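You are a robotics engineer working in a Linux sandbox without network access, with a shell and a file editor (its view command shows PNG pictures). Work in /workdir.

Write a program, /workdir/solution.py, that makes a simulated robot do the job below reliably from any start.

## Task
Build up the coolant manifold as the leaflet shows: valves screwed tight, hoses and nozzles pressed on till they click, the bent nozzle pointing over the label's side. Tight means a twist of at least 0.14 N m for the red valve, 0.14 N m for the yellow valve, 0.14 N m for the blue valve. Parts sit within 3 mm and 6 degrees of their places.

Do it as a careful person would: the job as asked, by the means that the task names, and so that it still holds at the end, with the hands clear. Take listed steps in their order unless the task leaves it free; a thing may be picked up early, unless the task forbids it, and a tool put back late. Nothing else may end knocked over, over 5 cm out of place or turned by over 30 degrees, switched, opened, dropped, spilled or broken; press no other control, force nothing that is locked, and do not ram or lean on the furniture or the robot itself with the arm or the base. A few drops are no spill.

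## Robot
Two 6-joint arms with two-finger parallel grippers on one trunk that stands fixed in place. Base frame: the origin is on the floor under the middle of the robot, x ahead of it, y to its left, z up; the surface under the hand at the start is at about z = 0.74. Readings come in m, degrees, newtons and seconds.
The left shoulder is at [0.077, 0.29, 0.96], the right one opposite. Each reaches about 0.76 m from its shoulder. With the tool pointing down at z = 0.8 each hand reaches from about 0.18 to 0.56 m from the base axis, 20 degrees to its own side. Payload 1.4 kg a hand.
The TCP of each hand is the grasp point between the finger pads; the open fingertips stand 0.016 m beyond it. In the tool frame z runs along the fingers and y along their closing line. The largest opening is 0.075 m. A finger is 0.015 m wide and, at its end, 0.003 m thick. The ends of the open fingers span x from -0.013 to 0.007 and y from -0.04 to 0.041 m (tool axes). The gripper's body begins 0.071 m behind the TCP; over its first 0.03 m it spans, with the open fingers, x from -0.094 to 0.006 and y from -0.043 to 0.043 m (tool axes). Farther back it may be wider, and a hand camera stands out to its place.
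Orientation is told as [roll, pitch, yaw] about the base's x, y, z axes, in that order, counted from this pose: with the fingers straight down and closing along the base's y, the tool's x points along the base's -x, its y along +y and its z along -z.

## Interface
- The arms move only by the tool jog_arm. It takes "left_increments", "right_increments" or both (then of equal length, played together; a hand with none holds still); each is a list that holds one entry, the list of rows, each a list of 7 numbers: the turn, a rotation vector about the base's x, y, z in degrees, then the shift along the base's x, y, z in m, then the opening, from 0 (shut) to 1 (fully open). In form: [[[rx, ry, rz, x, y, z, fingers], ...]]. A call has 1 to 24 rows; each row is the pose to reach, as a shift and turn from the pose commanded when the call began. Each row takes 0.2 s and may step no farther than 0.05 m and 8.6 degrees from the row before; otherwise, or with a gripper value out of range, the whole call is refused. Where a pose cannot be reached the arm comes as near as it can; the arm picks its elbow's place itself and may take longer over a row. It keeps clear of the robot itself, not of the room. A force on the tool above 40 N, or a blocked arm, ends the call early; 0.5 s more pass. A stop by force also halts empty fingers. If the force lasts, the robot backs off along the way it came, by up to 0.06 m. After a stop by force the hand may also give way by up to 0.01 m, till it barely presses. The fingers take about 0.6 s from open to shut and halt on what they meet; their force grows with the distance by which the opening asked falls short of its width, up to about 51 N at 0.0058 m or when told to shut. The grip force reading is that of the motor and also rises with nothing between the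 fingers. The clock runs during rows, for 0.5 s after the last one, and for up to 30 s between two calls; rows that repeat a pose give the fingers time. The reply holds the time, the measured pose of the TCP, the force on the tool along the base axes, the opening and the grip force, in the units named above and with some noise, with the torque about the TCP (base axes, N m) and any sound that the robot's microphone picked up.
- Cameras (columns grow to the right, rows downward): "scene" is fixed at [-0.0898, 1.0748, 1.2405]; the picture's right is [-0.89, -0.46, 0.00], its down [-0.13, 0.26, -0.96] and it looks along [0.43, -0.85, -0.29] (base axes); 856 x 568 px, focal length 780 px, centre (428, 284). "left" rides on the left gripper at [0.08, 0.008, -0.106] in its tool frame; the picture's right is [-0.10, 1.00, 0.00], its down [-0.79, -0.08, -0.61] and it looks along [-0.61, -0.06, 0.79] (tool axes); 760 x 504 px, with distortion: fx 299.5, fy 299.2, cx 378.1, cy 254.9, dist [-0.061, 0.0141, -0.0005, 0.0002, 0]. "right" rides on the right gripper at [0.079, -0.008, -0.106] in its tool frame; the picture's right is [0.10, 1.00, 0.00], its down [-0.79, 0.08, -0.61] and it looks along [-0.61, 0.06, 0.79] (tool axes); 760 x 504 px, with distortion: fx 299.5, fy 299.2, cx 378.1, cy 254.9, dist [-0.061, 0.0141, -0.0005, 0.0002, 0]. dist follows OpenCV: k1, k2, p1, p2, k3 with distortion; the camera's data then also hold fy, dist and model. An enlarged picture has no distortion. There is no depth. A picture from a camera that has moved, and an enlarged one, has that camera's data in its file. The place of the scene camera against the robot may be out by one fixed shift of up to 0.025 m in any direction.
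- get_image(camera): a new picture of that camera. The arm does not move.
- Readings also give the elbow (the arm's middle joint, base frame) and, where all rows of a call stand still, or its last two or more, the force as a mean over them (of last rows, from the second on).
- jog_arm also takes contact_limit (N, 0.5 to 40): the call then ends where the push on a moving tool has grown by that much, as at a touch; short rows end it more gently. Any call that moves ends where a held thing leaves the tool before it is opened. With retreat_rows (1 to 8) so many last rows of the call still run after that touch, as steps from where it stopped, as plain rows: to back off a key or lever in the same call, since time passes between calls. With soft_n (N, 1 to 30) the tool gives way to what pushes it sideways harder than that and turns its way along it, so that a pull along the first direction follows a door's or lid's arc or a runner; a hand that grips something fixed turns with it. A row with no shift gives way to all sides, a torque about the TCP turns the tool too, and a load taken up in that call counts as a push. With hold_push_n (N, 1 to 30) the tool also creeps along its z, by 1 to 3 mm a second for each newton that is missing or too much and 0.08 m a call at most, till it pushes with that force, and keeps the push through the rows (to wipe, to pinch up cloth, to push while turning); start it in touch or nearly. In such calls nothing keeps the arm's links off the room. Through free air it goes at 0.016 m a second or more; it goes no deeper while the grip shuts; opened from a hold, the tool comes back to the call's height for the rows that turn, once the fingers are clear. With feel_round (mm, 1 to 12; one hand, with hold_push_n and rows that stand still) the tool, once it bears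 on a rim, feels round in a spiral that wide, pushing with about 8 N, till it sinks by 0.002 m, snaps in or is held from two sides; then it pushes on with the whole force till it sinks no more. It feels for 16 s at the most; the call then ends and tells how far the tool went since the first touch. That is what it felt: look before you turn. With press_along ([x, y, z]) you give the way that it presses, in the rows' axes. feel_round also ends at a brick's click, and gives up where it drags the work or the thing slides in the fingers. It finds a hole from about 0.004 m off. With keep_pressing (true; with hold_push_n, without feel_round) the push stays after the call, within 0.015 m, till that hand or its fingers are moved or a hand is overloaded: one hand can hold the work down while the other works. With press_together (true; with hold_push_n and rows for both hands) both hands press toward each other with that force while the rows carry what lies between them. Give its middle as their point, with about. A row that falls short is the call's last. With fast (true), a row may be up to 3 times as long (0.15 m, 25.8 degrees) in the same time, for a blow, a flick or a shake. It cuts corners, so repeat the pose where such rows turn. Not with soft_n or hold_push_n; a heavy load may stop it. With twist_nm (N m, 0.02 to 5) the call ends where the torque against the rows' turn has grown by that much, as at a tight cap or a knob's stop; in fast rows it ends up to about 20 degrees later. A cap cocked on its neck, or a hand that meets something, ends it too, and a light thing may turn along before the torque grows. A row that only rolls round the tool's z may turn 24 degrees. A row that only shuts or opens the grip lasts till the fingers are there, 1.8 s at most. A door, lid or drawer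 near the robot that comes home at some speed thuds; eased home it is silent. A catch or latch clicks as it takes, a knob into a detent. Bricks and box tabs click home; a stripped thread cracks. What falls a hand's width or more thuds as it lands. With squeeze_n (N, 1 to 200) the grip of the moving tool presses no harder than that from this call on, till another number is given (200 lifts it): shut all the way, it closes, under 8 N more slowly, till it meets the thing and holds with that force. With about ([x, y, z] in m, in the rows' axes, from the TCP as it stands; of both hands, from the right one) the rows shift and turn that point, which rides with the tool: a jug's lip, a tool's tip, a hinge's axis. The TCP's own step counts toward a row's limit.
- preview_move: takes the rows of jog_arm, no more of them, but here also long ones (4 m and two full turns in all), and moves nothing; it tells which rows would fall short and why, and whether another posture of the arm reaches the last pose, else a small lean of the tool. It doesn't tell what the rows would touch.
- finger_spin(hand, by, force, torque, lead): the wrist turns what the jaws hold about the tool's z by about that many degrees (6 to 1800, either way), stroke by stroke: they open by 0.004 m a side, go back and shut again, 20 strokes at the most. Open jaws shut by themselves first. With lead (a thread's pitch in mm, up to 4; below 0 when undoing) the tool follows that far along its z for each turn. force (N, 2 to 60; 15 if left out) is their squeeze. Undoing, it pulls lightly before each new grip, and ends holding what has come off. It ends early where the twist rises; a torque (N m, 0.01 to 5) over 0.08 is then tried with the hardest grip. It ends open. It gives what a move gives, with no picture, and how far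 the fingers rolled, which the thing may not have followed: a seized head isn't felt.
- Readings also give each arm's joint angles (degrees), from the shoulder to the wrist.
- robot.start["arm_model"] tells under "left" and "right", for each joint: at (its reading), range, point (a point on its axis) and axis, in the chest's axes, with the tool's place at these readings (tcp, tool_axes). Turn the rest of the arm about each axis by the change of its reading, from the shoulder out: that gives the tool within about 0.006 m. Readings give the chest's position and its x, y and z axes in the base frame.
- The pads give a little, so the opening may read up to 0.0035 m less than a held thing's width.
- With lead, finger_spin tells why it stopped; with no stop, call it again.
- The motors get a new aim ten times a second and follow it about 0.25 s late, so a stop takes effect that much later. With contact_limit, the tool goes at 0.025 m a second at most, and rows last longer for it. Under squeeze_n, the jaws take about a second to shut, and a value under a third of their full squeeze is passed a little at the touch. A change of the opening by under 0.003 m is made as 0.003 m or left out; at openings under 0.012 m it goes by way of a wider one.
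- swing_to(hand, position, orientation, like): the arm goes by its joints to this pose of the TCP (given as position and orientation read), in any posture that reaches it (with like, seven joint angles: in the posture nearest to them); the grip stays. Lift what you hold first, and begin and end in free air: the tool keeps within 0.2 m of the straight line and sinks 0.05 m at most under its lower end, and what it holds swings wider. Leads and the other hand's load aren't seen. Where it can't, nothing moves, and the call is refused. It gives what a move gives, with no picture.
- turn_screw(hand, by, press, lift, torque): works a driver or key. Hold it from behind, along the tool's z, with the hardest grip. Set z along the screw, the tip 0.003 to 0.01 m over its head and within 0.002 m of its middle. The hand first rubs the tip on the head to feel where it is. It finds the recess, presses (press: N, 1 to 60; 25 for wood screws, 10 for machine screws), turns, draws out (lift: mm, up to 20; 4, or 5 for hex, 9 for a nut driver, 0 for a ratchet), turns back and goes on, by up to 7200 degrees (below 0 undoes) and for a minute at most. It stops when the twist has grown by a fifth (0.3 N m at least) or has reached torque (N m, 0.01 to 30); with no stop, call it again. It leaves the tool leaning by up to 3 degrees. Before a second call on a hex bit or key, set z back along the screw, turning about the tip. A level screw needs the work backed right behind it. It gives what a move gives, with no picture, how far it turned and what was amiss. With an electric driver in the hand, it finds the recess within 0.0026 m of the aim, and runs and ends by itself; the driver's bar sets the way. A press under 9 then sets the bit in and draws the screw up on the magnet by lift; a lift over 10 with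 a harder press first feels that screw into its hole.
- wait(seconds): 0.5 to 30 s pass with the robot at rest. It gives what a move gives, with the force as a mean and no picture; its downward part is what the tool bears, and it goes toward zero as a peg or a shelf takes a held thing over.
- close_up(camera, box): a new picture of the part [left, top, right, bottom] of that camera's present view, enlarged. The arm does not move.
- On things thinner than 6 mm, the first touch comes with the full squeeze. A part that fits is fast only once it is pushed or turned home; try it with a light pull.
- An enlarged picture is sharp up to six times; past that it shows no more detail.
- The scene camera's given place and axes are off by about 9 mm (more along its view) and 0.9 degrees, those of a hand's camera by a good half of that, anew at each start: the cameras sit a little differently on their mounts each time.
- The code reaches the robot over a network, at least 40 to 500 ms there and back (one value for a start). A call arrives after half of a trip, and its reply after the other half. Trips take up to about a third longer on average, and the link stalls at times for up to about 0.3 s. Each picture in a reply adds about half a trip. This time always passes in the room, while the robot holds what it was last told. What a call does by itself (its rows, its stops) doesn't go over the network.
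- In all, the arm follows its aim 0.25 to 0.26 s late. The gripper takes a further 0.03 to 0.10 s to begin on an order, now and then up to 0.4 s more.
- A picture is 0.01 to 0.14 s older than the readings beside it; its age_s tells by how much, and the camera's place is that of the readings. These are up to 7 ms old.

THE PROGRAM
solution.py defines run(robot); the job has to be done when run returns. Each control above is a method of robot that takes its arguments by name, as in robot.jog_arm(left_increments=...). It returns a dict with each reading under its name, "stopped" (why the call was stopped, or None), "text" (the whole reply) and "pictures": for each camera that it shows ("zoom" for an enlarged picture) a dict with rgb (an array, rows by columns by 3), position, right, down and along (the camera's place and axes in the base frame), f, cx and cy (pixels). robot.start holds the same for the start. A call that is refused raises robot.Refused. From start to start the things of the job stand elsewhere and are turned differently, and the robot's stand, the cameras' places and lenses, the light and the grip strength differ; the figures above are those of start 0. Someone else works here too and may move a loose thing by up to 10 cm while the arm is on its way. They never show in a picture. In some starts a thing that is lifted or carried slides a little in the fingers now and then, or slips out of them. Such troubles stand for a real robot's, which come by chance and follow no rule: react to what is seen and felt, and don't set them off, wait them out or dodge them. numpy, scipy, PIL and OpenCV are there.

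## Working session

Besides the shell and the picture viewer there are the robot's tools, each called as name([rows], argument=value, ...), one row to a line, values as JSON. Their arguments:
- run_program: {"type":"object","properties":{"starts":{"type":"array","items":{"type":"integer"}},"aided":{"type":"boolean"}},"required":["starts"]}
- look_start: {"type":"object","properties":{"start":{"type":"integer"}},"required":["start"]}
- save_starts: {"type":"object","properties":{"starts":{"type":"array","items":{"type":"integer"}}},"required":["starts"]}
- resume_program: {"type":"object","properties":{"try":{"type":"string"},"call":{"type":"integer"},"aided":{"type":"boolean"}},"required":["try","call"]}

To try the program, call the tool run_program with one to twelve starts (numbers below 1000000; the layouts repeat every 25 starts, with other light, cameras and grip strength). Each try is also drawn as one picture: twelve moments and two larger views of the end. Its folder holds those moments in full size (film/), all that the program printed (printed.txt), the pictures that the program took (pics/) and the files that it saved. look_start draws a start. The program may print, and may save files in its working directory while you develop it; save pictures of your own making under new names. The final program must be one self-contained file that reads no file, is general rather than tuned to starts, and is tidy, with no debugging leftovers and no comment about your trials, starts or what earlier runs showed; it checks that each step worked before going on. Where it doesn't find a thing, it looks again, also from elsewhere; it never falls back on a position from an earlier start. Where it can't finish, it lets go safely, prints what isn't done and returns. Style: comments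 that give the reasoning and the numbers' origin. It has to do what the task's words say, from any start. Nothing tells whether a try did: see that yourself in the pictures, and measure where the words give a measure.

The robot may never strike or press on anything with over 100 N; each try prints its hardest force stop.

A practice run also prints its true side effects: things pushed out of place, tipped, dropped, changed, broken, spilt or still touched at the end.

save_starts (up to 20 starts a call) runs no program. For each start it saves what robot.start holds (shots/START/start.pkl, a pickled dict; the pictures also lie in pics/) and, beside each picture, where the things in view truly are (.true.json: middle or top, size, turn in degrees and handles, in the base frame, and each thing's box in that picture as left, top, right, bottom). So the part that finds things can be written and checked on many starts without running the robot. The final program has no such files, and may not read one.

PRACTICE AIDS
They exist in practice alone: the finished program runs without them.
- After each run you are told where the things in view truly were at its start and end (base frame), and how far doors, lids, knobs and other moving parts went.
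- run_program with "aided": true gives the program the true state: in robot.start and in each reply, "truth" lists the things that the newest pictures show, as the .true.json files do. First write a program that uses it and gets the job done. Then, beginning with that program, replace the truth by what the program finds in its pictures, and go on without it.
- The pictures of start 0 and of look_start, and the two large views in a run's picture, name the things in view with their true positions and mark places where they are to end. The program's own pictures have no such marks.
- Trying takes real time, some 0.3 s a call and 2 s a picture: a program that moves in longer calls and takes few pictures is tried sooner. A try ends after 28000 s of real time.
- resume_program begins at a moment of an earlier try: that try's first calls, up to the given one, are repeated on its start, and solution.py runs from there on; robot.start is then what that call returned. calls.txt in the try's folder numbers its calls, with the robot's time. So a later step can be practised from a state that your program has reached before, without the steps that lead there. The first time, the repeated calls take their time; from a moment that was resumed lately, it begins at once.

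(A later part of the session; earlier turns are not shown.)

```bash
cd /workdir/dev; cat -n job.py
```

```text
     1	from plan import *
     2	#BEGIN
     3	
     4	# ---- Looking -------------------------------------------------------------------------------------------------------------
     5	
     6	# Out to the side and high up, clear of the bench and of the other arm's work (left arm; the right one is mirrored).
     7	PARK = np.array([35.0, 0.0, 100.0, 70.0, 0.0, 0.0])
     8	# Places, headings and leans of the left hand from which its half of the bench shows in overlapping pictures. They lie
     9	# 0.2 m or more over the bench, and short of the leaflets at the back.
    10	SURVEY = [((0.25, 0.40, 0.97), 10, 0), ((0.44, 0.38, 1.00), 5, 16), ((0.54, 0.30, 1.02), 0, 30),
    11	          ((0.50, 0.07, 1.01), -15, 31), ((0.40, 0.06, 0.97), -10, 14), ((0.28, 0.08, 0.96), -25, 0)]
    12	# What is not found is sought again with those places shifted, and the headings turned, by these amounts.
    13	ELSEWHERE = [((0, 0, 0), 0), ((-0.02, 0.07, 0.01), 15), ((-0.04, -0.05, 0.02), -15)]
    14	RING_POINTS = np.vstack([points for points, _ in RINGS])
    15	
    16	
    17	class Trouble(Exception):
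    18	    """A step did not work; the job goes on from what is then seen and felt."""
    19	
    20	
    21	def reaches(view, X, *first):
    22	    """How far (pixels) to seek edges in each round of a fit: these millimetres first, then ever less."""
    23	    return [max(3, round(mm * view.f[0] / X[2, 3] / 1000)) for mm in (*first, 2, 1.2, 0.7, 0.4, 0)]
    24	
    25	
    26	def align(view, hidden, body, X):
    27	    """Fit something that stands about where X has it, starting both there and from where its colours match best."""
    28	    starts = X, Patch(view, X[:3, 3], hidden).match(body, X, 6)[1]
    29	    return max((fit(view, hidden, body, start, spread(0.8, 0.003), reaches(view, X, 3), X) for start in starts),
    30	               key=lambda tried: tried[2])
    31	
    32	
    33	def mouth_turn(view, X):
    34	    """A spout that points at the camera hardly shows in the outline, but its mouth does: a dark spot 4.8 mm across in
    35	    the blue. Gives the turn from X that this spot tells, or 0 if it is not in sight."""
    36	    blue = view.map('blue') > 0.5
    37	    _, labels, stats, centres = cv2.connectedComponentsWithStats((~blue).astype(np.uint8), connectivity=4)
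    38	    eye, per_mm = inv(X), view.f[0] / X[2, 3] / 1000
    39	    for k in np.flatnonzero((stats[:, 4] > 4 * per_mm ** 2) & (stats[:, 4] < 35 * per_mm ** 2)):
    40	        ray = eye[:3, :3] @ view.ray(centres[k])
    41	        x, y, _ = 1000 * eye[:3, 3] + ray * (SPOUT_HEIGHT - 1000 * eye[2, 3]) / ray[2]
    42	        if abs(np.hypot(x, y) - SPOUT_LENGTH) < 4 and view.rgb[labels == k, 2].mean() < 0.6 * view.rgb[blue, 2].mean():
    43	            return np.degrees(np.arctan2(-y, -x))
    44	    return 0.0
    45	
    46	
    47	def viewpoints(arm, attempt):
    48	    side, (shift, turn) = SIDE[arm.hand], ELSEWHERE[attempt % len(ELSEWHERE)]
    49	    return [pose(aiming((heading + turn) * side, lean), np.add(p, shift) * [1, side, 1]) for p, heading, lean in SURVEY]
    50	
    51	
    52	class Eyes:
    53	    """Moving the arms about the bench, and measuring with their cameras."""
    54	
    55	    def __init__(self, robot):
    56	        self.latest = dict(robot.start)
    57	        self.arms = []
    58	        self.arms += [Arm(robot, hand, self.latest, self.arms) for hand in SIDE]
    59	        self.calibration = Calibration(self.arms)
    60	        self.world = World(self.calibration)
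    61	        self.robot, self.last_seen, self.lost, self.fast = robot, {}, set(KINDS), set()
    62	        # For each part, how often it has been laid aside, missed by the fingers, and sought in vain.
    63	        self.laid, self.missed, self.vain = (dict.fromkeys(KINDS, 0) for _ in range(3))
    64	
    65	    def route(self, arm, q):
    66	        """A way to q with room for the hand and its load; empty fingers may be anywhere between shut and open."""
    67	        balls = [padded(hand_balls(gap)) for gap in ([arm.gap] if arm.load else {0.01, arm.gap, arm.opening * 0.075})]
    68	        return self.world.route(arm, q, np.vstack(balls + ([balls_of(arm.load, arm.hold)] if arm.load else [])))
    69	
    70	    def park(self, arm):
    71	        home = PARK * [SIDE[arm.hand], 1, 1, 1, 1, 1]
    72	        if np.abs(arm.q - home).max() > 12:
    73	            arm.follow(self.route(arm, home) if self.calibration.place is not None else [home])
    74	
    75	    def travel(self, arm, T, hold=2):
    76	        """Go to this pose round all that is known to be in the way, with the other arm parked. Friction leaves a free arm
    77	        under 10 mm short; one that stays 20 mm off after three goes has met something."""
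    78	        self.park(self.arms[arm is self.arms[0]])
    79	        q = arm.joints(T)
    80	        for metres, degrees in ((0.007, 2), (0.012, 3.5), (0.02, 6)):
    81	            arm.follow(self.route(arm, q), hold=hold)
    82	            self.check_load(arm)
    83	            if near(arm.tool, arm.fk(q), metres, degrees):
    84	                return
    85	            note('travel missed', arm.q - q, arm.force)
    86	            arm.anchored = False
    87	        self.world.blocked.append(T)
    88	        arm.follow(self.world.rise(arm, arm.q, hand_balls(arm.gap)))
    89	        raise Trouble('the %s arm does not get through' % arm.hand)
    90	
    91	    def check_load(self, arm):
    92	        """Every part is 6 mm thick or more wherever it is held, so shut fingers are empty."""
    93	        if arm.load and arm.gap < 0.003:
    94	            kind, arm.load = arm.load, None
    95	            self.last_seen[kind] = arm.tool[:3, 3]
    96	            self.lose(kind, 'is not in the fingers')
    97	
    98	    def lose(self, kind, how):
    99	        """The part has to be sought; till it is found, its old place still counts as taken."""
   100	        self.lost.add(kind)
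   101	        self.fast.discard(kind)
   102	        self.laid[kind] = 0
   103	        raise Trouble('the %s %s' % (kind.name, how))
   104	
   105	    def calibrate(self, arm):
   106	        """Five enlarged pictures of the rings, from postures as unlike each other as can be, which tells the joints' errors
   107	        apart. They are picked from random ones that keep the hand 0.19 m over the bench."""
   108	        rng, n = np.random.default_rng(0), 4000
   109	        R = (turned(UP, rng.uniform(-80, 80, n)) @ turned([1.0, 0, 0], rng.uniform(-35, 35, n))
   110	             @ turned([0, -1.0, 0], rng.uniform(-10, 60, n)) @ DOWN)
   111	        camera = self.world.manifold[:3, 3] + 0.035 * UP - (R @ unit([-0.25, 0, 1])) * rng.uniform(0.24, 0.34, (n, 1))
   112	        T = pose(R, camera - R @ arm.mount[:3, 3])
   113	        q, margin = arm.ik(T)
   114	        q = q[(margin > 12) & (q[:, 2] > 45) & (T[:, 2, 3] > 0.93) & (camera[:, 2] > 0.92) & (T[:, 0, 3] > 0.27)]
   115	        used = [sighting[0] for sighting in self.calibration.sightings[arm]] + [arm.q]
   116	        for _ in range(5):
   117	            used.append(q[norm(q[:, None] - np.array(used), axis=2).min(1).argmax()])
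   118	        for q in sorted(used[-5:], key=lambda q: q[5]):
   119	            arm.follow([q], hold=3)
   120	            view = arm.look(apply(self.world.manifold, RING_POINTS), 0.03 if len(self.calibration.sightings[arm]) < 3 else 0.015)
   121	            rings = find_rings(view)
   122	            if rings:
   123	                self.calibration.add(view, *rings)
   124	
   125	    def overlook(self, arm, attempt):
   126	        """Pictures of this arm's half of the bench; those that show the rings go into the calibration."""
   127	        self.park(self.arms[arm is self.arms[0]])
   128	        views = []
   129	        for T in viewpoints(arm, attempt):
   130	            arm.follow([ik(arm.hand, T)[0]], hold=3)
   131	            views.append(arm.look())
   132	            rings = find_rings(views[-1])
   133	            if rings:
   134	                self.calibration.add(views[-1], *rings)
   135	        arm.tips = find_tips(views)
   136	        return views
   137	
   138	    def survey(self):
   139	        """Each arm looks over its half of the bench and measures its own errors; then the parts and all else are mapped."""
   140	        views, waiting = [], list(self.arms)
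   141	        self.park(self.arms[0])
   142	        for attempt, arm in itertools.product(range(len(ELSEWHERE)), self.arms):
   143	            if arm in waiting:
   144	                views += self.overlook(arm, attempt)
   145	                if self.calibration.place is not None:
   146	                    self.calibrate(arm)
   147	                if len(self.calibration.sightings[arm]) >= 4:
   148	                    waiting.remove(arm)
   149	        if waiting:
   150	            raise Trouble('the %s hand\'s camera does not find the manifold' % waiting[0].hand)
   151	        self.take_stock(views)
   152	
   153	    def fixed_mask(self, view, pixels=2):
   154	        """The pixels of the manifold and of what is built on it."""
   155	        return grown(silhouette(view, self.world.fixed_body(), inv(view.camera) @ self.world.manifold), pixels)
   156	
   157	    def note_place(self, kind, T):
   158	        """Enter where a part is: standing on its seat, or loose."""
   159	        world, own = self.world, inv(self.world.manifold) @ T
   160	        for places in (world.loose, world.placed):
   161	            places.pop(kind, None)
   162	        if norm(own[:3, 3] - resting(kind)[:3, 3]) < 0.009 and own[2, 2] > 0.9:
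   163	            world.placed[kind] = resting(kind, turn_of(own))
   164	        else:
   165	            world.loose[kind] = T
   166	        self.last_seen[kind] = apply(T, kind.middle)
   167	        self.lost.discard(kind)
   168	        self.vain[kind] = 0
   169	
   170	    def take_stock(self, views):
   171	        """Find the parts; whatever else hides the bench is clutter."""
   172	        for kind, seen in find_parts([(view, view.hidden | self.fixed_mask(view)) for view in views], KINDS).items():
   173	            self.note_place(kind, seen.pose)
   174	        for view in views:
   175	            known = self.fixed_mask(view, 0)
   176	            for kind, T in self.world.loose.items():
   177	                known |= silhouette(view, kind.body, inv(view.camera) @ T)
   178	            self.world.clutter.add(view, grown(known, 3) | grown(view.hidden, 3))
   179	
   180	    def mistaken(self, seen):
   181	        """Whether this is where another part of that colour is known to lie; parts are 22 mm thick."""
   182	        return any(norm(apply(T, other.middle) - seen.middle) < 0.018 for other, T in self.world.loose.items()
   183	                   if other is not seen.kind and other.colour == seen.kind.colour and other not in self.lost)
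   184	
   185	    def search(self, kind):
   186	        """Look for a part that is not where it was, first near that place and then all over the bench; it may also have
   187	        stayed on its seat. It takes two pictures, and a reading that explains half a nozzle's pixels (80)."""
   188	        spot, views = self.last_seen.setdefault(kind, self.world.manifold[:3, 3]), []
   189	        alike = [other for other in KINDS if other.colour == kind.colour and other not in self.world.built]
   190	        seats = {kind: [self.world.manifold @ resting(kind, turn) for turn in range(0, 1 if kind.round else 360, 30)]}
   191	        for arm in sorted(self.arms, key=lambda arm: -SIDE[arm.hand] * spot[1]):
   192	            arm.opening = 1.0
   193	            poses = [shifted(T, 0.03 * UP) for T in viewpoints(arm, self.vain[kind])]
   194	            for T in sorted(poses, key=lambda T: -unit(apply(inv(T @ arm.mount), spot)) @ unit([0, -0.25, 1])):
   195	                self.travel(arm, T, hold=3)
   196	                view = arm.look()
   197	                views.append((view, view.hidden | self.fixed_mask(view)))
   198	                show('search', view, [], views[-1][1])
   199	                seen = find_parts(views, alike, seats).get(kind) if len(views) > 1 else None
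   200	                if seen and seen.good and seen.support > 80 and (len(views) > 8 or not self.mistaken(seen)):
   201	                    note('found', kind.name, 1000 * seen.middle, 1000 * (seen.middle - spot), np.round([seen.cover, seen.edges, seen.support], 2))
   202	                    self.note_place(kind, seen.pose)
   203	                    return self.world.clutter.forget(apply(seen.pose, kind.points))
   204	        self.vain[kind] += 1
   205	        raise Trouble('the %s is nowhere to be seen' % kind.name)
   206	
   207	    def sight(self, arm, kind):
   208	        """Measure a loose part in an enlarged picture of where it should be; gives whether that worked. If its place is in
   209	        plain view and the part is not there, someone has moved it, or it has rolled."""
   210	        T = self.world.loose[kind]
   211	        view = arm.look(apply(T, kind.points), 0.018)
   212	        hidden, middle = view.hidden | self.fixed_mask(view), apply(inv(view.camera) @ T, kind.middle)
   213	        for other, place in self.world.loose.items():
   214	            X = inv(view.camera) @ place
   215	            if other is not kind and (other.colour == kind.colour or apply(X, other.middle)[2] < middle[2] - 0.025):
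   216	                hidden |= silhouette(view, other.body, X)
   217	        visible = Patch(view, middle, hidden).judge(kind.body, inv(view.camera) @ T)[2]
   218	        if visible < 0.25:
   219	            note('sight', kind.name, 'hidden')
   220	            return False
   221	        starts = inv(view.camera) @ T, Patch(view, middle, hidden).slide(kind, T, 10)[1]
   222	        seen = max((refine(kind, view, X, hidden, [4, 4, 10], [0.005, 0.005, 0.0025], first=5) for X in starts),
   223	                   key=lambda seen: seen.merit)
   224	        # After a poor fit, and for a nozzle that may have rocked over, all ways of lying get their chance.
   225	        if min(seen.cover, seen.edges) < 0.7 or not kind.round:
   226	            note('doubt', np.round([seen.cover, seen.edges, seen.visible], 2))
   227	            others = identify(view, view.project(middle), [kind], hidden)
   228	            seen = max([seen, *others, refine(kind, view, seen.X, hidden, 12, first=5)], key=lambda seen: seen.merit)
   229	        show('sight', view, [(kind.body, seen.X)], hidden)
   230	        note('sight', kind.name, seen.good, np.round([seen.cover, seen.edges, seen.visible], 2), np.round(1000 * (seen.middle - apply(T, kind.middle)), 1), 'tilt', round(np.degrees(np.arccos(seen.pose[2, 2]))), 'z', round(1000 * seen.middle[2], 1))
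   231	        if seen.good and not self.mistaken(seen):
   232	            self.note_place(kind, seen.pose)
   233	        elif visible > 0.5:
   234	            self.lose(kind, 'is not where it was')
   235	        return seen.good
   236	
   237	    def feel(self, arm, view, hidden=0, again=False):
   238	        """Measure how the part sits in the fingers, which hold its axis in the plane midway between them. The first
   239	        picture, over the plain bench, is the surest; later ones only follow a slide or a turn between the pads."""
   240	        kind, H = arm.load, arm.hold
   241	        if not again:
   242	            into_plane = Rotation.align_vectors([H[:3, 2] * [1, 0, 1]], [H[:3, 2]])[0].as_matrix()
   243	            H = pose(into_plane @ H[:3, :3], H[:3, 3] * [1, 0, 1])
   244	        across, pad, zero = H[1, :3], apply(inv(H), [PAD, 0, 0.004]), np.zeros(3)
   245	        depth = np.cross(across, UP)
   246	        # Its freedoms, per degree and mm: a turn between the pads, about its axis and out of their plane; three shifts.
   247	        ways = np.array([np.radians(np.r_[axis, np.cross(pad, axis)]) for axis in (across, UP, depth)]
   248	                        + [np.r_[zero, axis] / 1000 for axis in (UP, depth, across)])
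   249	        free = np.array([1, 0.01 if kind.round else 1, 1, 1, 1, 1])
   250	        wide, narrow = free * [5, 6, 1, 3, 3, 0.7], free * [1.5, 0.5, 0.03, 2, 0.15, 0.02]
   251	        starts = [(swing, slide, wide) for swing, slide in ((0, 0), (-12, 0), (12, 0), (0, -6), (0, 6), (-25, 0), (25, 0))]
   252	        hidden = silhouette(view, gripper(view.gap, 0.5), inv(arm.mount)) | hidden
   253	        best = None
   254	        for swing, slide, sigma in [(0, 0, narrow)] * again + starts:
   255	            X = nudge(inv(arm.mount) @ H, swing * ways[0] + slide * ways[3])
   256	            tried = fit(view, hidden, kind.body, X, (ways.T * sigma ** 2) @ ways, reaches(view, X, 4, 3))
   257	            best = tried if best is None or tried[2] > best[2] + (0.25 if again else 0.08) else best
   258	            if best[2] > (0.4 if again else 0.8):
   259	                break
   260	        X, _, share = best
   261	        show('held', view, [(kind.body, X)], hidden)
   262	        note('held', kind.name, round(share, 2), np.round(np.linalg.solve(ways.T, departure(H, arm.mount @ X)), 1), 'gap', arm.gap)
   263	        if share > 0.4:
   264	            arm.hold = arm.mount @ X
   265	        elif not again:
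   266	            raise Trouble('the %s sits oddly in the fingers' % kind.name)
   267	
   268	    def locate(self, view, M, kind, hidden):
   269	        """The manifold's pose as this picture shows it round the part's seat, starting from M."""
   270	        centre = seat_of(kind)
   271	        X = inv(view.camera) @ M @ centre
   272	        body = placed([piece for piece in self.world.fixed_body() if piece[1]], inv(centre))
   273	        X1, _, share = align(view, hidden, body, X)
   274	        show('seat', view, [(body, X1)], hidden)
   275	        note('  seat', round(share, 2), np.round(1000 * departure(X, X1), 1))
   276	        return view.camera @ X1 @ inv(centre) if share > 0.4 else M
   277	
   278	    def aim(self, arm, M, apart=True):
   279	        """One enlarged picture of the held part and of what it goes onto, so that the arm's errors cancel between them."""
   280	        kind = arm.load
   281	        target = apply(M @ seat_of(kind), lathe([(-25, 16), (10, 16)], 8))
   282	        view = arm.look(np.vstack([target, apply(arm.tool @ arm.hold, kind.points)]), 0.008)
   283	        if apart:
   284	            self.feel(arm, view, grown(silhouette(view, self.world.fixed_body(), inv(view.camera) @ M), 5), again=True)
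   285	        held = silhouette(view, kind.body, inv(arm.mount) @ arm.hold)
   286	        return self.locate(view, M, kind, grown(view.hidden | held, 3))
   287	
   288	    def nearer_columns(self, view, M, kind):
   289	        """The pixels of the fitted parts that stand nearer to the camera than this one; all stand in a row along y."""
   290	        X = inv(view.camera) @ M
   291	        away = {other: abs(inv(X)[1, 3] - seat_of(other)[1, 3]) for other in KINDS}
   292	        nearer = [piece for other, T in self.world.built.items() if away[other] < away[kind]
   293	                  for piece in placed(other.body, T)]
   294	        return grown(silhouette(view, nearer, X), 6)
   295	
   296	    def gauge(self, arm, kind, M):
   297	        """Measure a part that stands on its seat and is not yet done; returns the manifold's pose as this arm sees it."""
   298	        guess = self.world.placed[kind]
   299	        view = arm.look(np.vstack([apply(M @ guess, kind.points), apply(M @ guess, lathe([(-20, 16)], 8))]), 0.008)
   300	        whole = placed([piece for piece in self.world.fixed_body() if piece[1]], inv(guess)) + kind.body
   301	        X = inv(view.camera) @ M @ guess
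   302	        X = align(view, view.hidden, whole, X)[0]
   303	        M = self.locate(view, view.camera @ X @ inv(guess), kind, grown(view.hidden | silhouette(view, kind.body, X), 5))
   304	        # A part that has clicked stands true; one that merely rests there may lean by some degrees.
   305	        X, hidden = inv(view.camera) @ M @ guess, view.hidden | self.nearer_columns(view, M, kind)
   306	        lean, off = (1, 0.0007) if kind in self.fast else (3, 0.0015)
   307	        prior = spread([lean, lean, 0.01 if kind.round else 12], [off, off, 0.003])
   308	        starts = [pose(p=dz * UP) for dz in (0, -0.002, 0.002)] if kind.round else about_z([0, -7, 7, -20, 20])
   309	        X, _, share = max((fit(view, hidden, kind.body, X @ start, prior, reaches(view, X, 3)) for start in starts),
   310	                          key=lambda tried: tried[2])
   311	        if kind is NOZZLES[2]:
   312	            note('  mouth', mouth_turn(view, X))
   313	            X = X @ about_z(mouth_turn(view, X))
   314	        _, cover, visible = Patch(view, X[:3, 3], hidden).judge(kind.body, X)
   315	        show('gauge', view, [(kind.body, X)], hidden)
   316	        if visible < 0.15:
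   317	            raise Trouble('the %s cannot be seen from here' % kind.name)
   318	        # In the fingers' shade a part shows less of its colour and of its edges, but an empty seat shows next to none.
   319	        if share < 0.28 or cover < 0.15 or share + cover < 0.72:
   320	            note('gauge failed', share, cover)
   321	            self.lose(kind, 'no longer stands on its seat')
   322	        # Distances along the line of sight are the least sure, so the part is moved along it onto the seat's axis.
   323	        T, eye = inv(M) @ view.camera @ X, apply(inv(M), view.camera[:3, 3])
   324	        sight, off = apply(T, kind.middle) - eye, T[:3, 3] - seat_of(kind)[:3, 3]
   325	        T = self.world.placed[kind] = shifted(T, -sight * (off[:2] @ sight[:2]) / (sight[:2] @ sight[:2] + 0.02 ** 2))
   326	        note('gauge', np.round([share, cover, visible], 2), np.round(1000 * off, 1), np.round(1000 * (T[:3, 3] - seat_of(kind)[:3, 3]), 1), 'tilt', round(np.degrees(np.arccos(min(1, T[2, 2]))), 1), 'turn', round(turn_of(T), 1))
   327	        return M
```

```bash
cd /workdir/dev; cat -n core.py
```

```text
     1	from shapes import *
     2	import itertools
     3	#BEGIN
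     4	
     5	# ---- Driving a soft arm --------------------------------------------------------------------------------------------------
     6	
     7	# A joint is a spring behind dry friction: it moves only once its command leads it by BAND degrees, and by DRAG more for
     8	# each N m of weight that it carries; the middle of that band shifts by BIAS for each N m. These come from the
     9	# differences between commands and readings. STIFFNESS (N m a degree) is the reckoned torque over that difference.
    10	BAND = np.array([0.37, 0.42, 0.45, 1.15, 1.15, 0.9])
    11	DRAG = np.array([0, 0.15, 0.125, 0, 0, 0])
    12	BIAS = np.array([0, -0.025, -0.035, 0, -0.15, 0])
    13	STIFFNESS = np.radians([80, 80, 80, 10, 10, 10])
    14	# A link lies off its motor's reading: by SAG degrees for each N m over a middling load, by SLACK to the side on which
    15	# the weight pulls, and by PLAY behind the way that it last went. These, and the links' masses (kg), are fitted to what
    16	# the hand cameras show of fixed things from many postures.
    17	SAG, MIDDLING_LOAD = np.array([0, 0.06, 0.04, 0.2, 0.16, 0]), np.array([0, 4, 3, 0.5, 0, 0])
    18	SLACK = np.array([0, 0, 0, 0.09, 0.13, 0])
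    19	PLAY = 0.09
    20	MASSES = (0.6, 1.0, 0.4, 0.9)
    21	# Every choice of joints that move while the others stay still.
    22	SUBSETS = np.array(list(itertools.product((0, 1), repeat=6)), float)
    23	
    24	
    25	def rows_between(T0, poses):
    26	    """The turns and shifts from T0 to these poses, as jog_arm takes them."""
    27	    return np.concatenate([rotvec(poses[:, :3, :3] @ T0[:3, :3].T), poses[:, :3, 3] - T0[:3, 3]], 1)
    28	
    29	
    30	def subdivide(hand, qs, step, turn):
    31	    """Fill in joint angles between these, till the tool moves and turns by less than so much from one to the next."""
    32	    out = [qs[0]]
    33	    for a, b in zip(qs[:-1], qs[1:]):
    34	        n = 1
    35	        while True:
    36	            Q = a + np.linspace(0, 1, n + 1)[:, None] * (b - a)
    37	            P = fk(hand, Q)[0]
    38	            over = max(norm(np.diff(P[:, :3, 3], axis=0), axis=1).max() / step,
    39	                       norm(rotvec(P[1:, :3, :3] @ np.swapaxes(P[:-1, :3, :3], 1, 2)), axis=1).max() / turn)
    40	            if over < 1:
    41	                break
    42	            n = max(n + 1, int(n * over))
    43	        out += list(Q[1:])
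    44	    return np.array(out)
    45	
    46	
    47	def camera_pose(data):
    48	    """A camera's axes come rounded, so they are made square again."""
    49	    u, _, v = np.linalg.svd(np.array([data['right'], data['down'], data['along']]).T)
    50	    return pose(u @ v, data['position'])
    51	
    52	
    53	class View(Picture):
    54	    """A picture of a hand's camera, with the arm's state when it was taken. The camera's place is worked out anew at each
    55	    use, so that it gains from all that is learnt about the arm later."""
    56	
    57	    def __init__(self, arm, data):
    58	        super().__init__(data, arm.cast)
    59	        self.arm, self.gap, self.way = arm, arm.gap, arm.way
    60	        self.read = ik(arm.hand, camera_pose(data) @ inv(arm.read_mount))[0]
    61	
    62	    @property
    63	    def tool(self):
    64	        return true_tool(self.arm.hand, true_joints(self.read, self.way, self.arm.errors), self.arm.errors)
    65	
    66	    @property
    67	    def camera(self):
    68	        return self.tool @ self.arm.mount
    69	
    70	    @property
    71	    def hidden(self):
    72	        """The pixels of the hand itself, with a wider border till the fingertips have been found in the picture."""
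    73	        return silhouette(self, gripper(self.gap, 2.0 if self.arm.tips is not None else 5.0), inv(self.arm.mount))
    74	
    75	    def onto(self, uv, z):
    76	        """Where the rays through these pixels meet the level z."""
    77	        C = self.camera
    78	        d = self.ray(uv) @ C[:3, :3].T
    79	        return C[:3, 3] + d * ((z - C[2, 3]) / np.minimum(d[..., 2], -0.02))[..., None]
    80	
    81	
    82	def jacobian(q):
    83	    """Axes and places of the six joints, and the places of the four links' weights; places are told from the TCP."""
    84	    T, elbow, wrist = fk('left', q)
    85	    a = np.radians(q)
    86	    out = np.stack([np.cos(a[..., 0]), np.sin(a[..., 0]), 0 * a[..., 0]], -1)
    87	    across, pitch = np.cross(UP, out), a[..., 1:4].sum(-1, keepdims=True)
    88	    shoulder = SHOULDER['left'] + SHOULDER_OUT * out
    89	    hand, centre = (T[..., :3, 3] + T[..., :3, :3] @ p for p in (WRIST_IN_TOOL, [-0.035, 0, -0.1]))
    90	    axes = np.stack([UP + 0 * out, across, across, across, np.cos(pitch) * out - np.sin(pitch) * UP, T[..., :3, 2]], -2)
    91	    places = np.stack([shoulder - SHOULDER_OUT * out, shoulder, elbow, wrist, hand, hand], -2)
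    92	    weights = np.stack([(shoulder + elbow) / 2, (elbow + wrist) / 2, (wrist + hand) / 2, centre], -2)
    93	    return axes, places - T[..., None, :3, 3], weights - T[..., None, :3, 3]
    94	
    95	
    96	def gravity(q):
    97	    """The torque (N m) of the links' weight about each joint."""
    98	    axes, places, weights = jacobian(q)
    99	    arms = np.cross(weights[..., None, :, :] - places[..., None, :], -UP)
   100	    carried = np.arange(4) >= np.array([0, 0, 1, 2, 3, 3])[:, None]
   101	    return 9.81 * (np.einsum('...jkc,...jc->...jk', arms, axes) * carried * MASSES).sum(-1)
   102	
   103	
   104	def yielding(q, lever):
   105	    """For a newton pressed down at this offset from the TCP: the joints' give in degrees, and that point's in mm."""
   106	    axes, places, _ = jacobian(q)
   107	    torque = -np.cross(axes, lever[..., None, :] - places) @ UP
   108	    return torque / STIFFNESS, 1000 * np.radians(torque ** 2 / STIFFNESS).sum(-1)
   109	
   110	
   111	def true_joints(read, way, errors):
   112	    """The links' angles for these readings. An arm's 15 fixed errors are: six offsets of the readings (degrees), a turn
   113	    (degrees) and a shift (mm) of the camera on its mount, and a shift of the whole arm (mm)."""
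   114	    load = gravity(read)
   115	    return read + errors[:6] + SAG * (load - MIDDLING_LOAD) + SLACK * np.tanh(load / 0.1) - PLAY * way
   116	
   117	
   118	def true_tool(hand, q, errors):
   119	    return shifted(fk(hand, q)[0], errors[12:] / 1000)
   120	
   121	
   122	def true_mount(read_mount, errors):
   123	    return read_mount @ pose(rot(errors[6:9]), errors[9:12] / 1000)
   124	
   125	
   126	class Arm:
   127	    """One arm. It knows its joints three ways: as commanded, as read, and as they truly are (q, and the tool's pose). load
   128	    is the kind of part that it holds, and hold that part's pose in the tool frame."""
   129	
   130	    def __init__(self, robot, hand, latest, both):
   131	        self.robot, self.hand, self.latest, self.both = robot, hand, latest, both
   132	        first = robot.start['pictures'][hand]
   133	        self.read_mount = inv(read_pose(robot.start, hand)) @ camera_pose(first)
   134	        self.cast = colour_cast(first['rgb'])
   135	        self.lens = Picture(first, self.cast)
   136	        self.errors, self.tips = np.zeros(15), None
   137	        self.opening, self.command, self.anchored, self.clicked = 1.0, self.read, False, False
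   138	        self.load = self.hold = None
   139	        self.band, self.bias = BAND.copy(), np.zeros(6)
   140	
   141	    def call(self, name, **arguments):
   142	        """A stop, or a row out of reach, changes the commanded poses, which are then known only roughly."""
   143	        reply = getattr(self.robot, name)(**arguments)
   144	        self.latest.update(reply)
   145	        self.clicked |= any(sound in str(reply.get('heard')) for sound in ('snap', 'click'))
   146	        if reply['stopped'] or 'out of reach' in reply['text']:
   147	            note('STOP', reply['stopped'] or 'out of reach', self.read.round())
   148	            for arm in self.both:
   149	                arm.command, arm.anchored = arm.read, False
   150	        return reply
   151	
   152	    @property
   153	    def read(self):
   154	        return ik(self.hand, read_pose(self.latest, self.hand))[0]
   155	
   156	    @property
   157	    def q(self):
   158	        return true_joints(self.read, self.way, self.errors)
   159	
   160	    def friction(self, q):
   161	        """The middle and the half width of the band within which the command moves without moving the joint."""
   162	        load = gravity(q)
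   163	        return self.bias + BIAS * load, self.band + DRAG * np.abs(load)
   164	
   165	    @property
   166	    def way(self):
   167	        """For each joint, where the command lies in the band: 1 or -1 if it was last driven up or down."""
   168	        read = self.read
   169	        middle, band = self.friction(read)
   170	        return np.clip((self.command - read - middle) / band, -1, 1)
   171	
   172	    @property
   173	    def tool(self):
   174	        return self.fk(self.q)
   175	
   176	    def fk(self, q):
   177	        return true_tool(self.hand, q, self.errors)
   178	
   179	    def ik(self, T, elbow=FORE_BEND):
   180	        q, margin = ik(self.hand, shifted(T, -self.errors[12:] / 1000), elbow)
   181	        read = q - self.errors[:6]
   182	        return q, np.minimum(margin, np.minimum(read - LIMITS[:, 0], LIMITS[:, 1] - read).min(-1))
   183	
   184	    def joints(self, T, point=np.zeros(3), elbow=0.0):
   185	        """Joint angles for T. Where the wrist is at its limit the tool leans, but this point of it still gets there;
   186	        where the elbow would be straighter than it may, the tool stays short of T, toward the shoulder."""
   187	        low, high = LIMITS[:, 0] + 2 + np.maximum(self.errors[:6], 0), LIMITS[:, 1] - 2 + np.minimum(self.errors[:6], 0)
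   188	        goal = apply(T, point)
   189	        for _ in range(8):
   190	            wanted = self.ik(T, max(elbow, low[2]))[0]
   191	            q = np.clip(wanted, low, high)
   192	            if np.abs(q - wanted).max() < 0.01:
   193	                break
   194	            T = shifted(self.fk(q), goal - apply(self.fk(q), point))
   195	        return q
   196	
   197	    @property
   198	    def mount(self):
   199	        return true_mount(self.read_mount, self.errors)
   200	
   201	    @property
   202	    def gap(self):
   203	        return self.latest[self.hand + '_finger_gap']
   204	
   205	    @property
   206	    def force(self):
   207	        return np.array(self.latest[self.hand + '_force'])
   208	
   209	    def anchor(self):
   210	        """Rows count from the last command. Where that is in doubt, swing to the present pose, which is given outright. If
   211	        that is refused, the readings have to do till the next move."""
   212	        if not self.anchored:
   213	            q = np.clip(self.read + self.friction(self.read)[0], *LIMITS.T)
   214	            T = fk(self.hand, q)[0]
   215	            angles = Rotation.from_matrix(T[:3, :3] @ DOWN).as_euler('xyz', degrees=True)
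   216	            try:
   217	                reply = self.call('swing_to', hand=self.hand, position=T[:3, 3].tolist(), orientation=angles.tolist(),
   218	                                  like=robot_joints(self.hand, q))
   219	            except self.robot.Refused:
   220	                note('swing refused')
   221	                return
   222	            if not reply['stopped']:
   223	                self.command, self.anchored = q, True
   224	
   225	    def play(self, commands, step=0.045, first=0, hold=0, **options):
   226	        """Send a path of joint commands as rows, just within jog_arm's 0.05 m, 8.6 degrees and 24 rows; first and hold are
   227	        rows that stand still before and after it. Returns whether all rows ran as told."""
   228	        self.anchor()
   229	        commands = np.clip(commands, LIMITS[:, 0] + 0.5, LIMITS[:, 1] - 0.5)
   230	        path = subdivide(self.hand, [self.command] + list(commands), step, 8.2)
   231	        path = np.concatenate([path[:1]] * first + [path] + [path[-1:]] * hold)
   232	        poses = fk(self.hand, path)[0]
   233	        for k in range(0, len(poses) - 1, 24):
   234	            rows = [[*map(float, row), float(self.opening)] for row in rows_between(poses[k], poses[k + 1:k + 25])]
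   235	            self.command = path[k + len(rows)]
   236	            reply = self.call('jog_arm', **{self.hand + '_increments': [rows]}, **options)
   237	            lag(self, path[k + len(rows)], reply)
   238	            if reply['stopped'] or 'out of reach' in reply['text']:
   239	                return False
   240	        return True
   241	
   242	    def follow(self, qs, **options):
   243	        """Take the true joints through these angles; each command leads by the friction that it has to overcome."""
   244	        self.anchor()
   245	        start, read, way = self.q, self.read, self.way
   246	        at, lead, commands = start, self.command - read, []
   247	        for q in qs:
   248	            moves = np.abs(q - at) > 0.03
   249	            wanted = np.where(moves, np.sign(q - at), way)
   250	            middle, band = self.friction(q)
   251	            # A joint that goes on a short way keeps the lead that it has, which is surer than the model's.
   252	            anew = moves & ((wanted * way < 0.6) | (np.abs(q - start) > 3) | (np.abs(lead - middle) > 2 * band))
   253	            lead, at, way = np.where(anew, middle + wanted * band, lead), np.where(moves, q, at), wanted
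   254	            commands.append(at - (true_joints(at - self.errors[:6], way, self.errors) - at + self.errors[:6]) + lead)
   255	        done = self.play(commands, **options)
   256	        # The lead with which the joints have come to rest mends the model of their friction, by 15 % each time.
   257	        miss = self.command - self.read - middle - way * band
   258	        if done and self.anchored and options.get('hold') and np.abs(miss).max() < 1.2:
   259	            miss = miss * (moves & (np.abs(at - start) > 1))
   260	            self.bias = self.bias + 0.15 * miss
   261	            self.band = np.clip(self.band + 0.15 * way * miss, 0.4 * BAND, 1.8 * BAND)
   262	        return done
   263	
   264	    def line(self, T, step=0.02, **options):
   265	        """Take the tool straight to T."""
   266	        return self.follow([self.joints(P) for P in between(self.tool, T, step)], **options)
   267	
   268	    def nearest(self, T, point=np.zeros(3), give=0.05):
   269	        """Joint angles that bring this point of the tool to where T has it. A joint that has to turn back lands
   270	        0.22 degrees off, one that goes on 0.07, so joints stay still where a small turn of the tool does as well
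   271	        (a turn counts as the way it makes at a lever of give)."""
   272	        q, tool = self.q, self.tool
   273	        axes, places, _ = jacobian(q)
   274	        J = np.radians(np.c_[np.cross(axes, tool[:3, :3] @ point - places), give * axes]).T
   275	        exact = self.joints(T, point) - q
   276	        moves = (np.linalg.pinv(J * SUBSETS[:, None]) @ (J @ exact)) * SUBSETS
   277	        scatter = np.where(np.sign(moves) * self.way > 0.6, 0.07, 0.22) * SUBSETS
   278	        off = departure(self.fk(q + exact) @ pose(p=point), self.fk(q + moves) @ pose(p=point))
   279	        cost = off ** 2 @ np.repeat([give ** 2, 1], 3) + scatter ** 2 @ (J ** 2).sum(0)
   280	        return q + moves[cost.argmin()]
   281	
   282	    def miss(self, T, point=np.zeros(3)):
   283	        """How far this point of the tool is from where T has it."""
   284	        return apply(self.tool, point) - apply(T, point)
   285	
   286	    def settle(self, T, tolerance, tries, point=np.zeros(3)):
   287	        """Go the short way to T, and on till the readings agree."""
   288	        for _ in range(tries):
   289	            q = self.nearest(T, point)
   290	            askew = np.degrees(norm(departure(T, self.tool)[:3]))
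   291	            if norm(self.miss(T, point)) < tolerance and askew < 1.7 or np.abs(q - self.q).max() < 0.03:
   292	                break
   293	            steps = 1 + int(norm(self.miss(T, point)) / 0.012)
   294	            self.follow(np.linspace(self.q, q, steps + 1)[1:], hold=2)
   295	
   296	    def bearing(self, T, point):
   297	        """A function that gives the command under which this point of the tool, held at T, presses down with a force. Each
   298	        joint is wound up by its own share, so the push is straight down, and the tool keeps its lean."""
   299	        q = self.ik(T)[0]
   300	        per_newton = yielding(q, T[:3, :3] @ point)[0]
   301	        middle, band = self.friction(q)
   302	        rest = q - (self.q - self.read) + middle
   303	        friction = np.sign(per_newton) * band * np.minimum(1, np.abs(per_newton) / 0.1)
   304	        return lambda force: rest + np.sign(force) * friction + force * per_newton
   305	
   306	    def relax(self):
   307	        """Take back whatever the command presses with, so that the hand stays put when it lets go."""
   308	        self.play([self.read + self.friction(self.read)[0]])
   309	
   310	    def twist(self, point):
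   311	        """The torque that the tool meets about the vertical through this point."""
   312	        return (np.array(self.latest[self.hand + '_torque']) + np.cross(self.tool[:3, 3] - point, self.force))[2]
   313	
   314	    def grip(self, gap, rows=1, **options):
   315	        """Open or shut to this gap, with the arm at rest."""
   316	        self.opening = min(1.0, gap / 0.075)
   317	        self.anchor()
   318	        return self.play([self.command] * rows, **options)
   319	
   320	    def look(self, points=None, border=0.01):
   321	        """The whole picture, or an enlargement (sharp up to six times) of the part of it that holds these points."""
   322	        if points is None:
   323	            return View(self, self.call('get_image', camera=self.hand)['pictures'][self.hand])
   324	        P = apply(inv(self.tool @ self.mount), points)
   325	        depth = np.maximum(P[:, 2:], 0.02)
   326	        uv, room = P[:, :2] / depth * self.lens.f + self.lens.centre, border / depth * self.lens.f
   327	        low, high = (uv - room).min(0), (uv + room).max(0)
   328	        half = self.lens.size / 2 * np.clip(((high - low) / self.lens.size).max(), 1 / 6, 1)
   329	        middle = np.clip((low + high) / 2, half, self.lens.size - half)
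   330	        box = [int(v) for v in np.r_[middle - half, middle + half]]
   331	        return View(self, self.call('close_up', camera=self.hand, box=box)['pictures']['zoom'])
```

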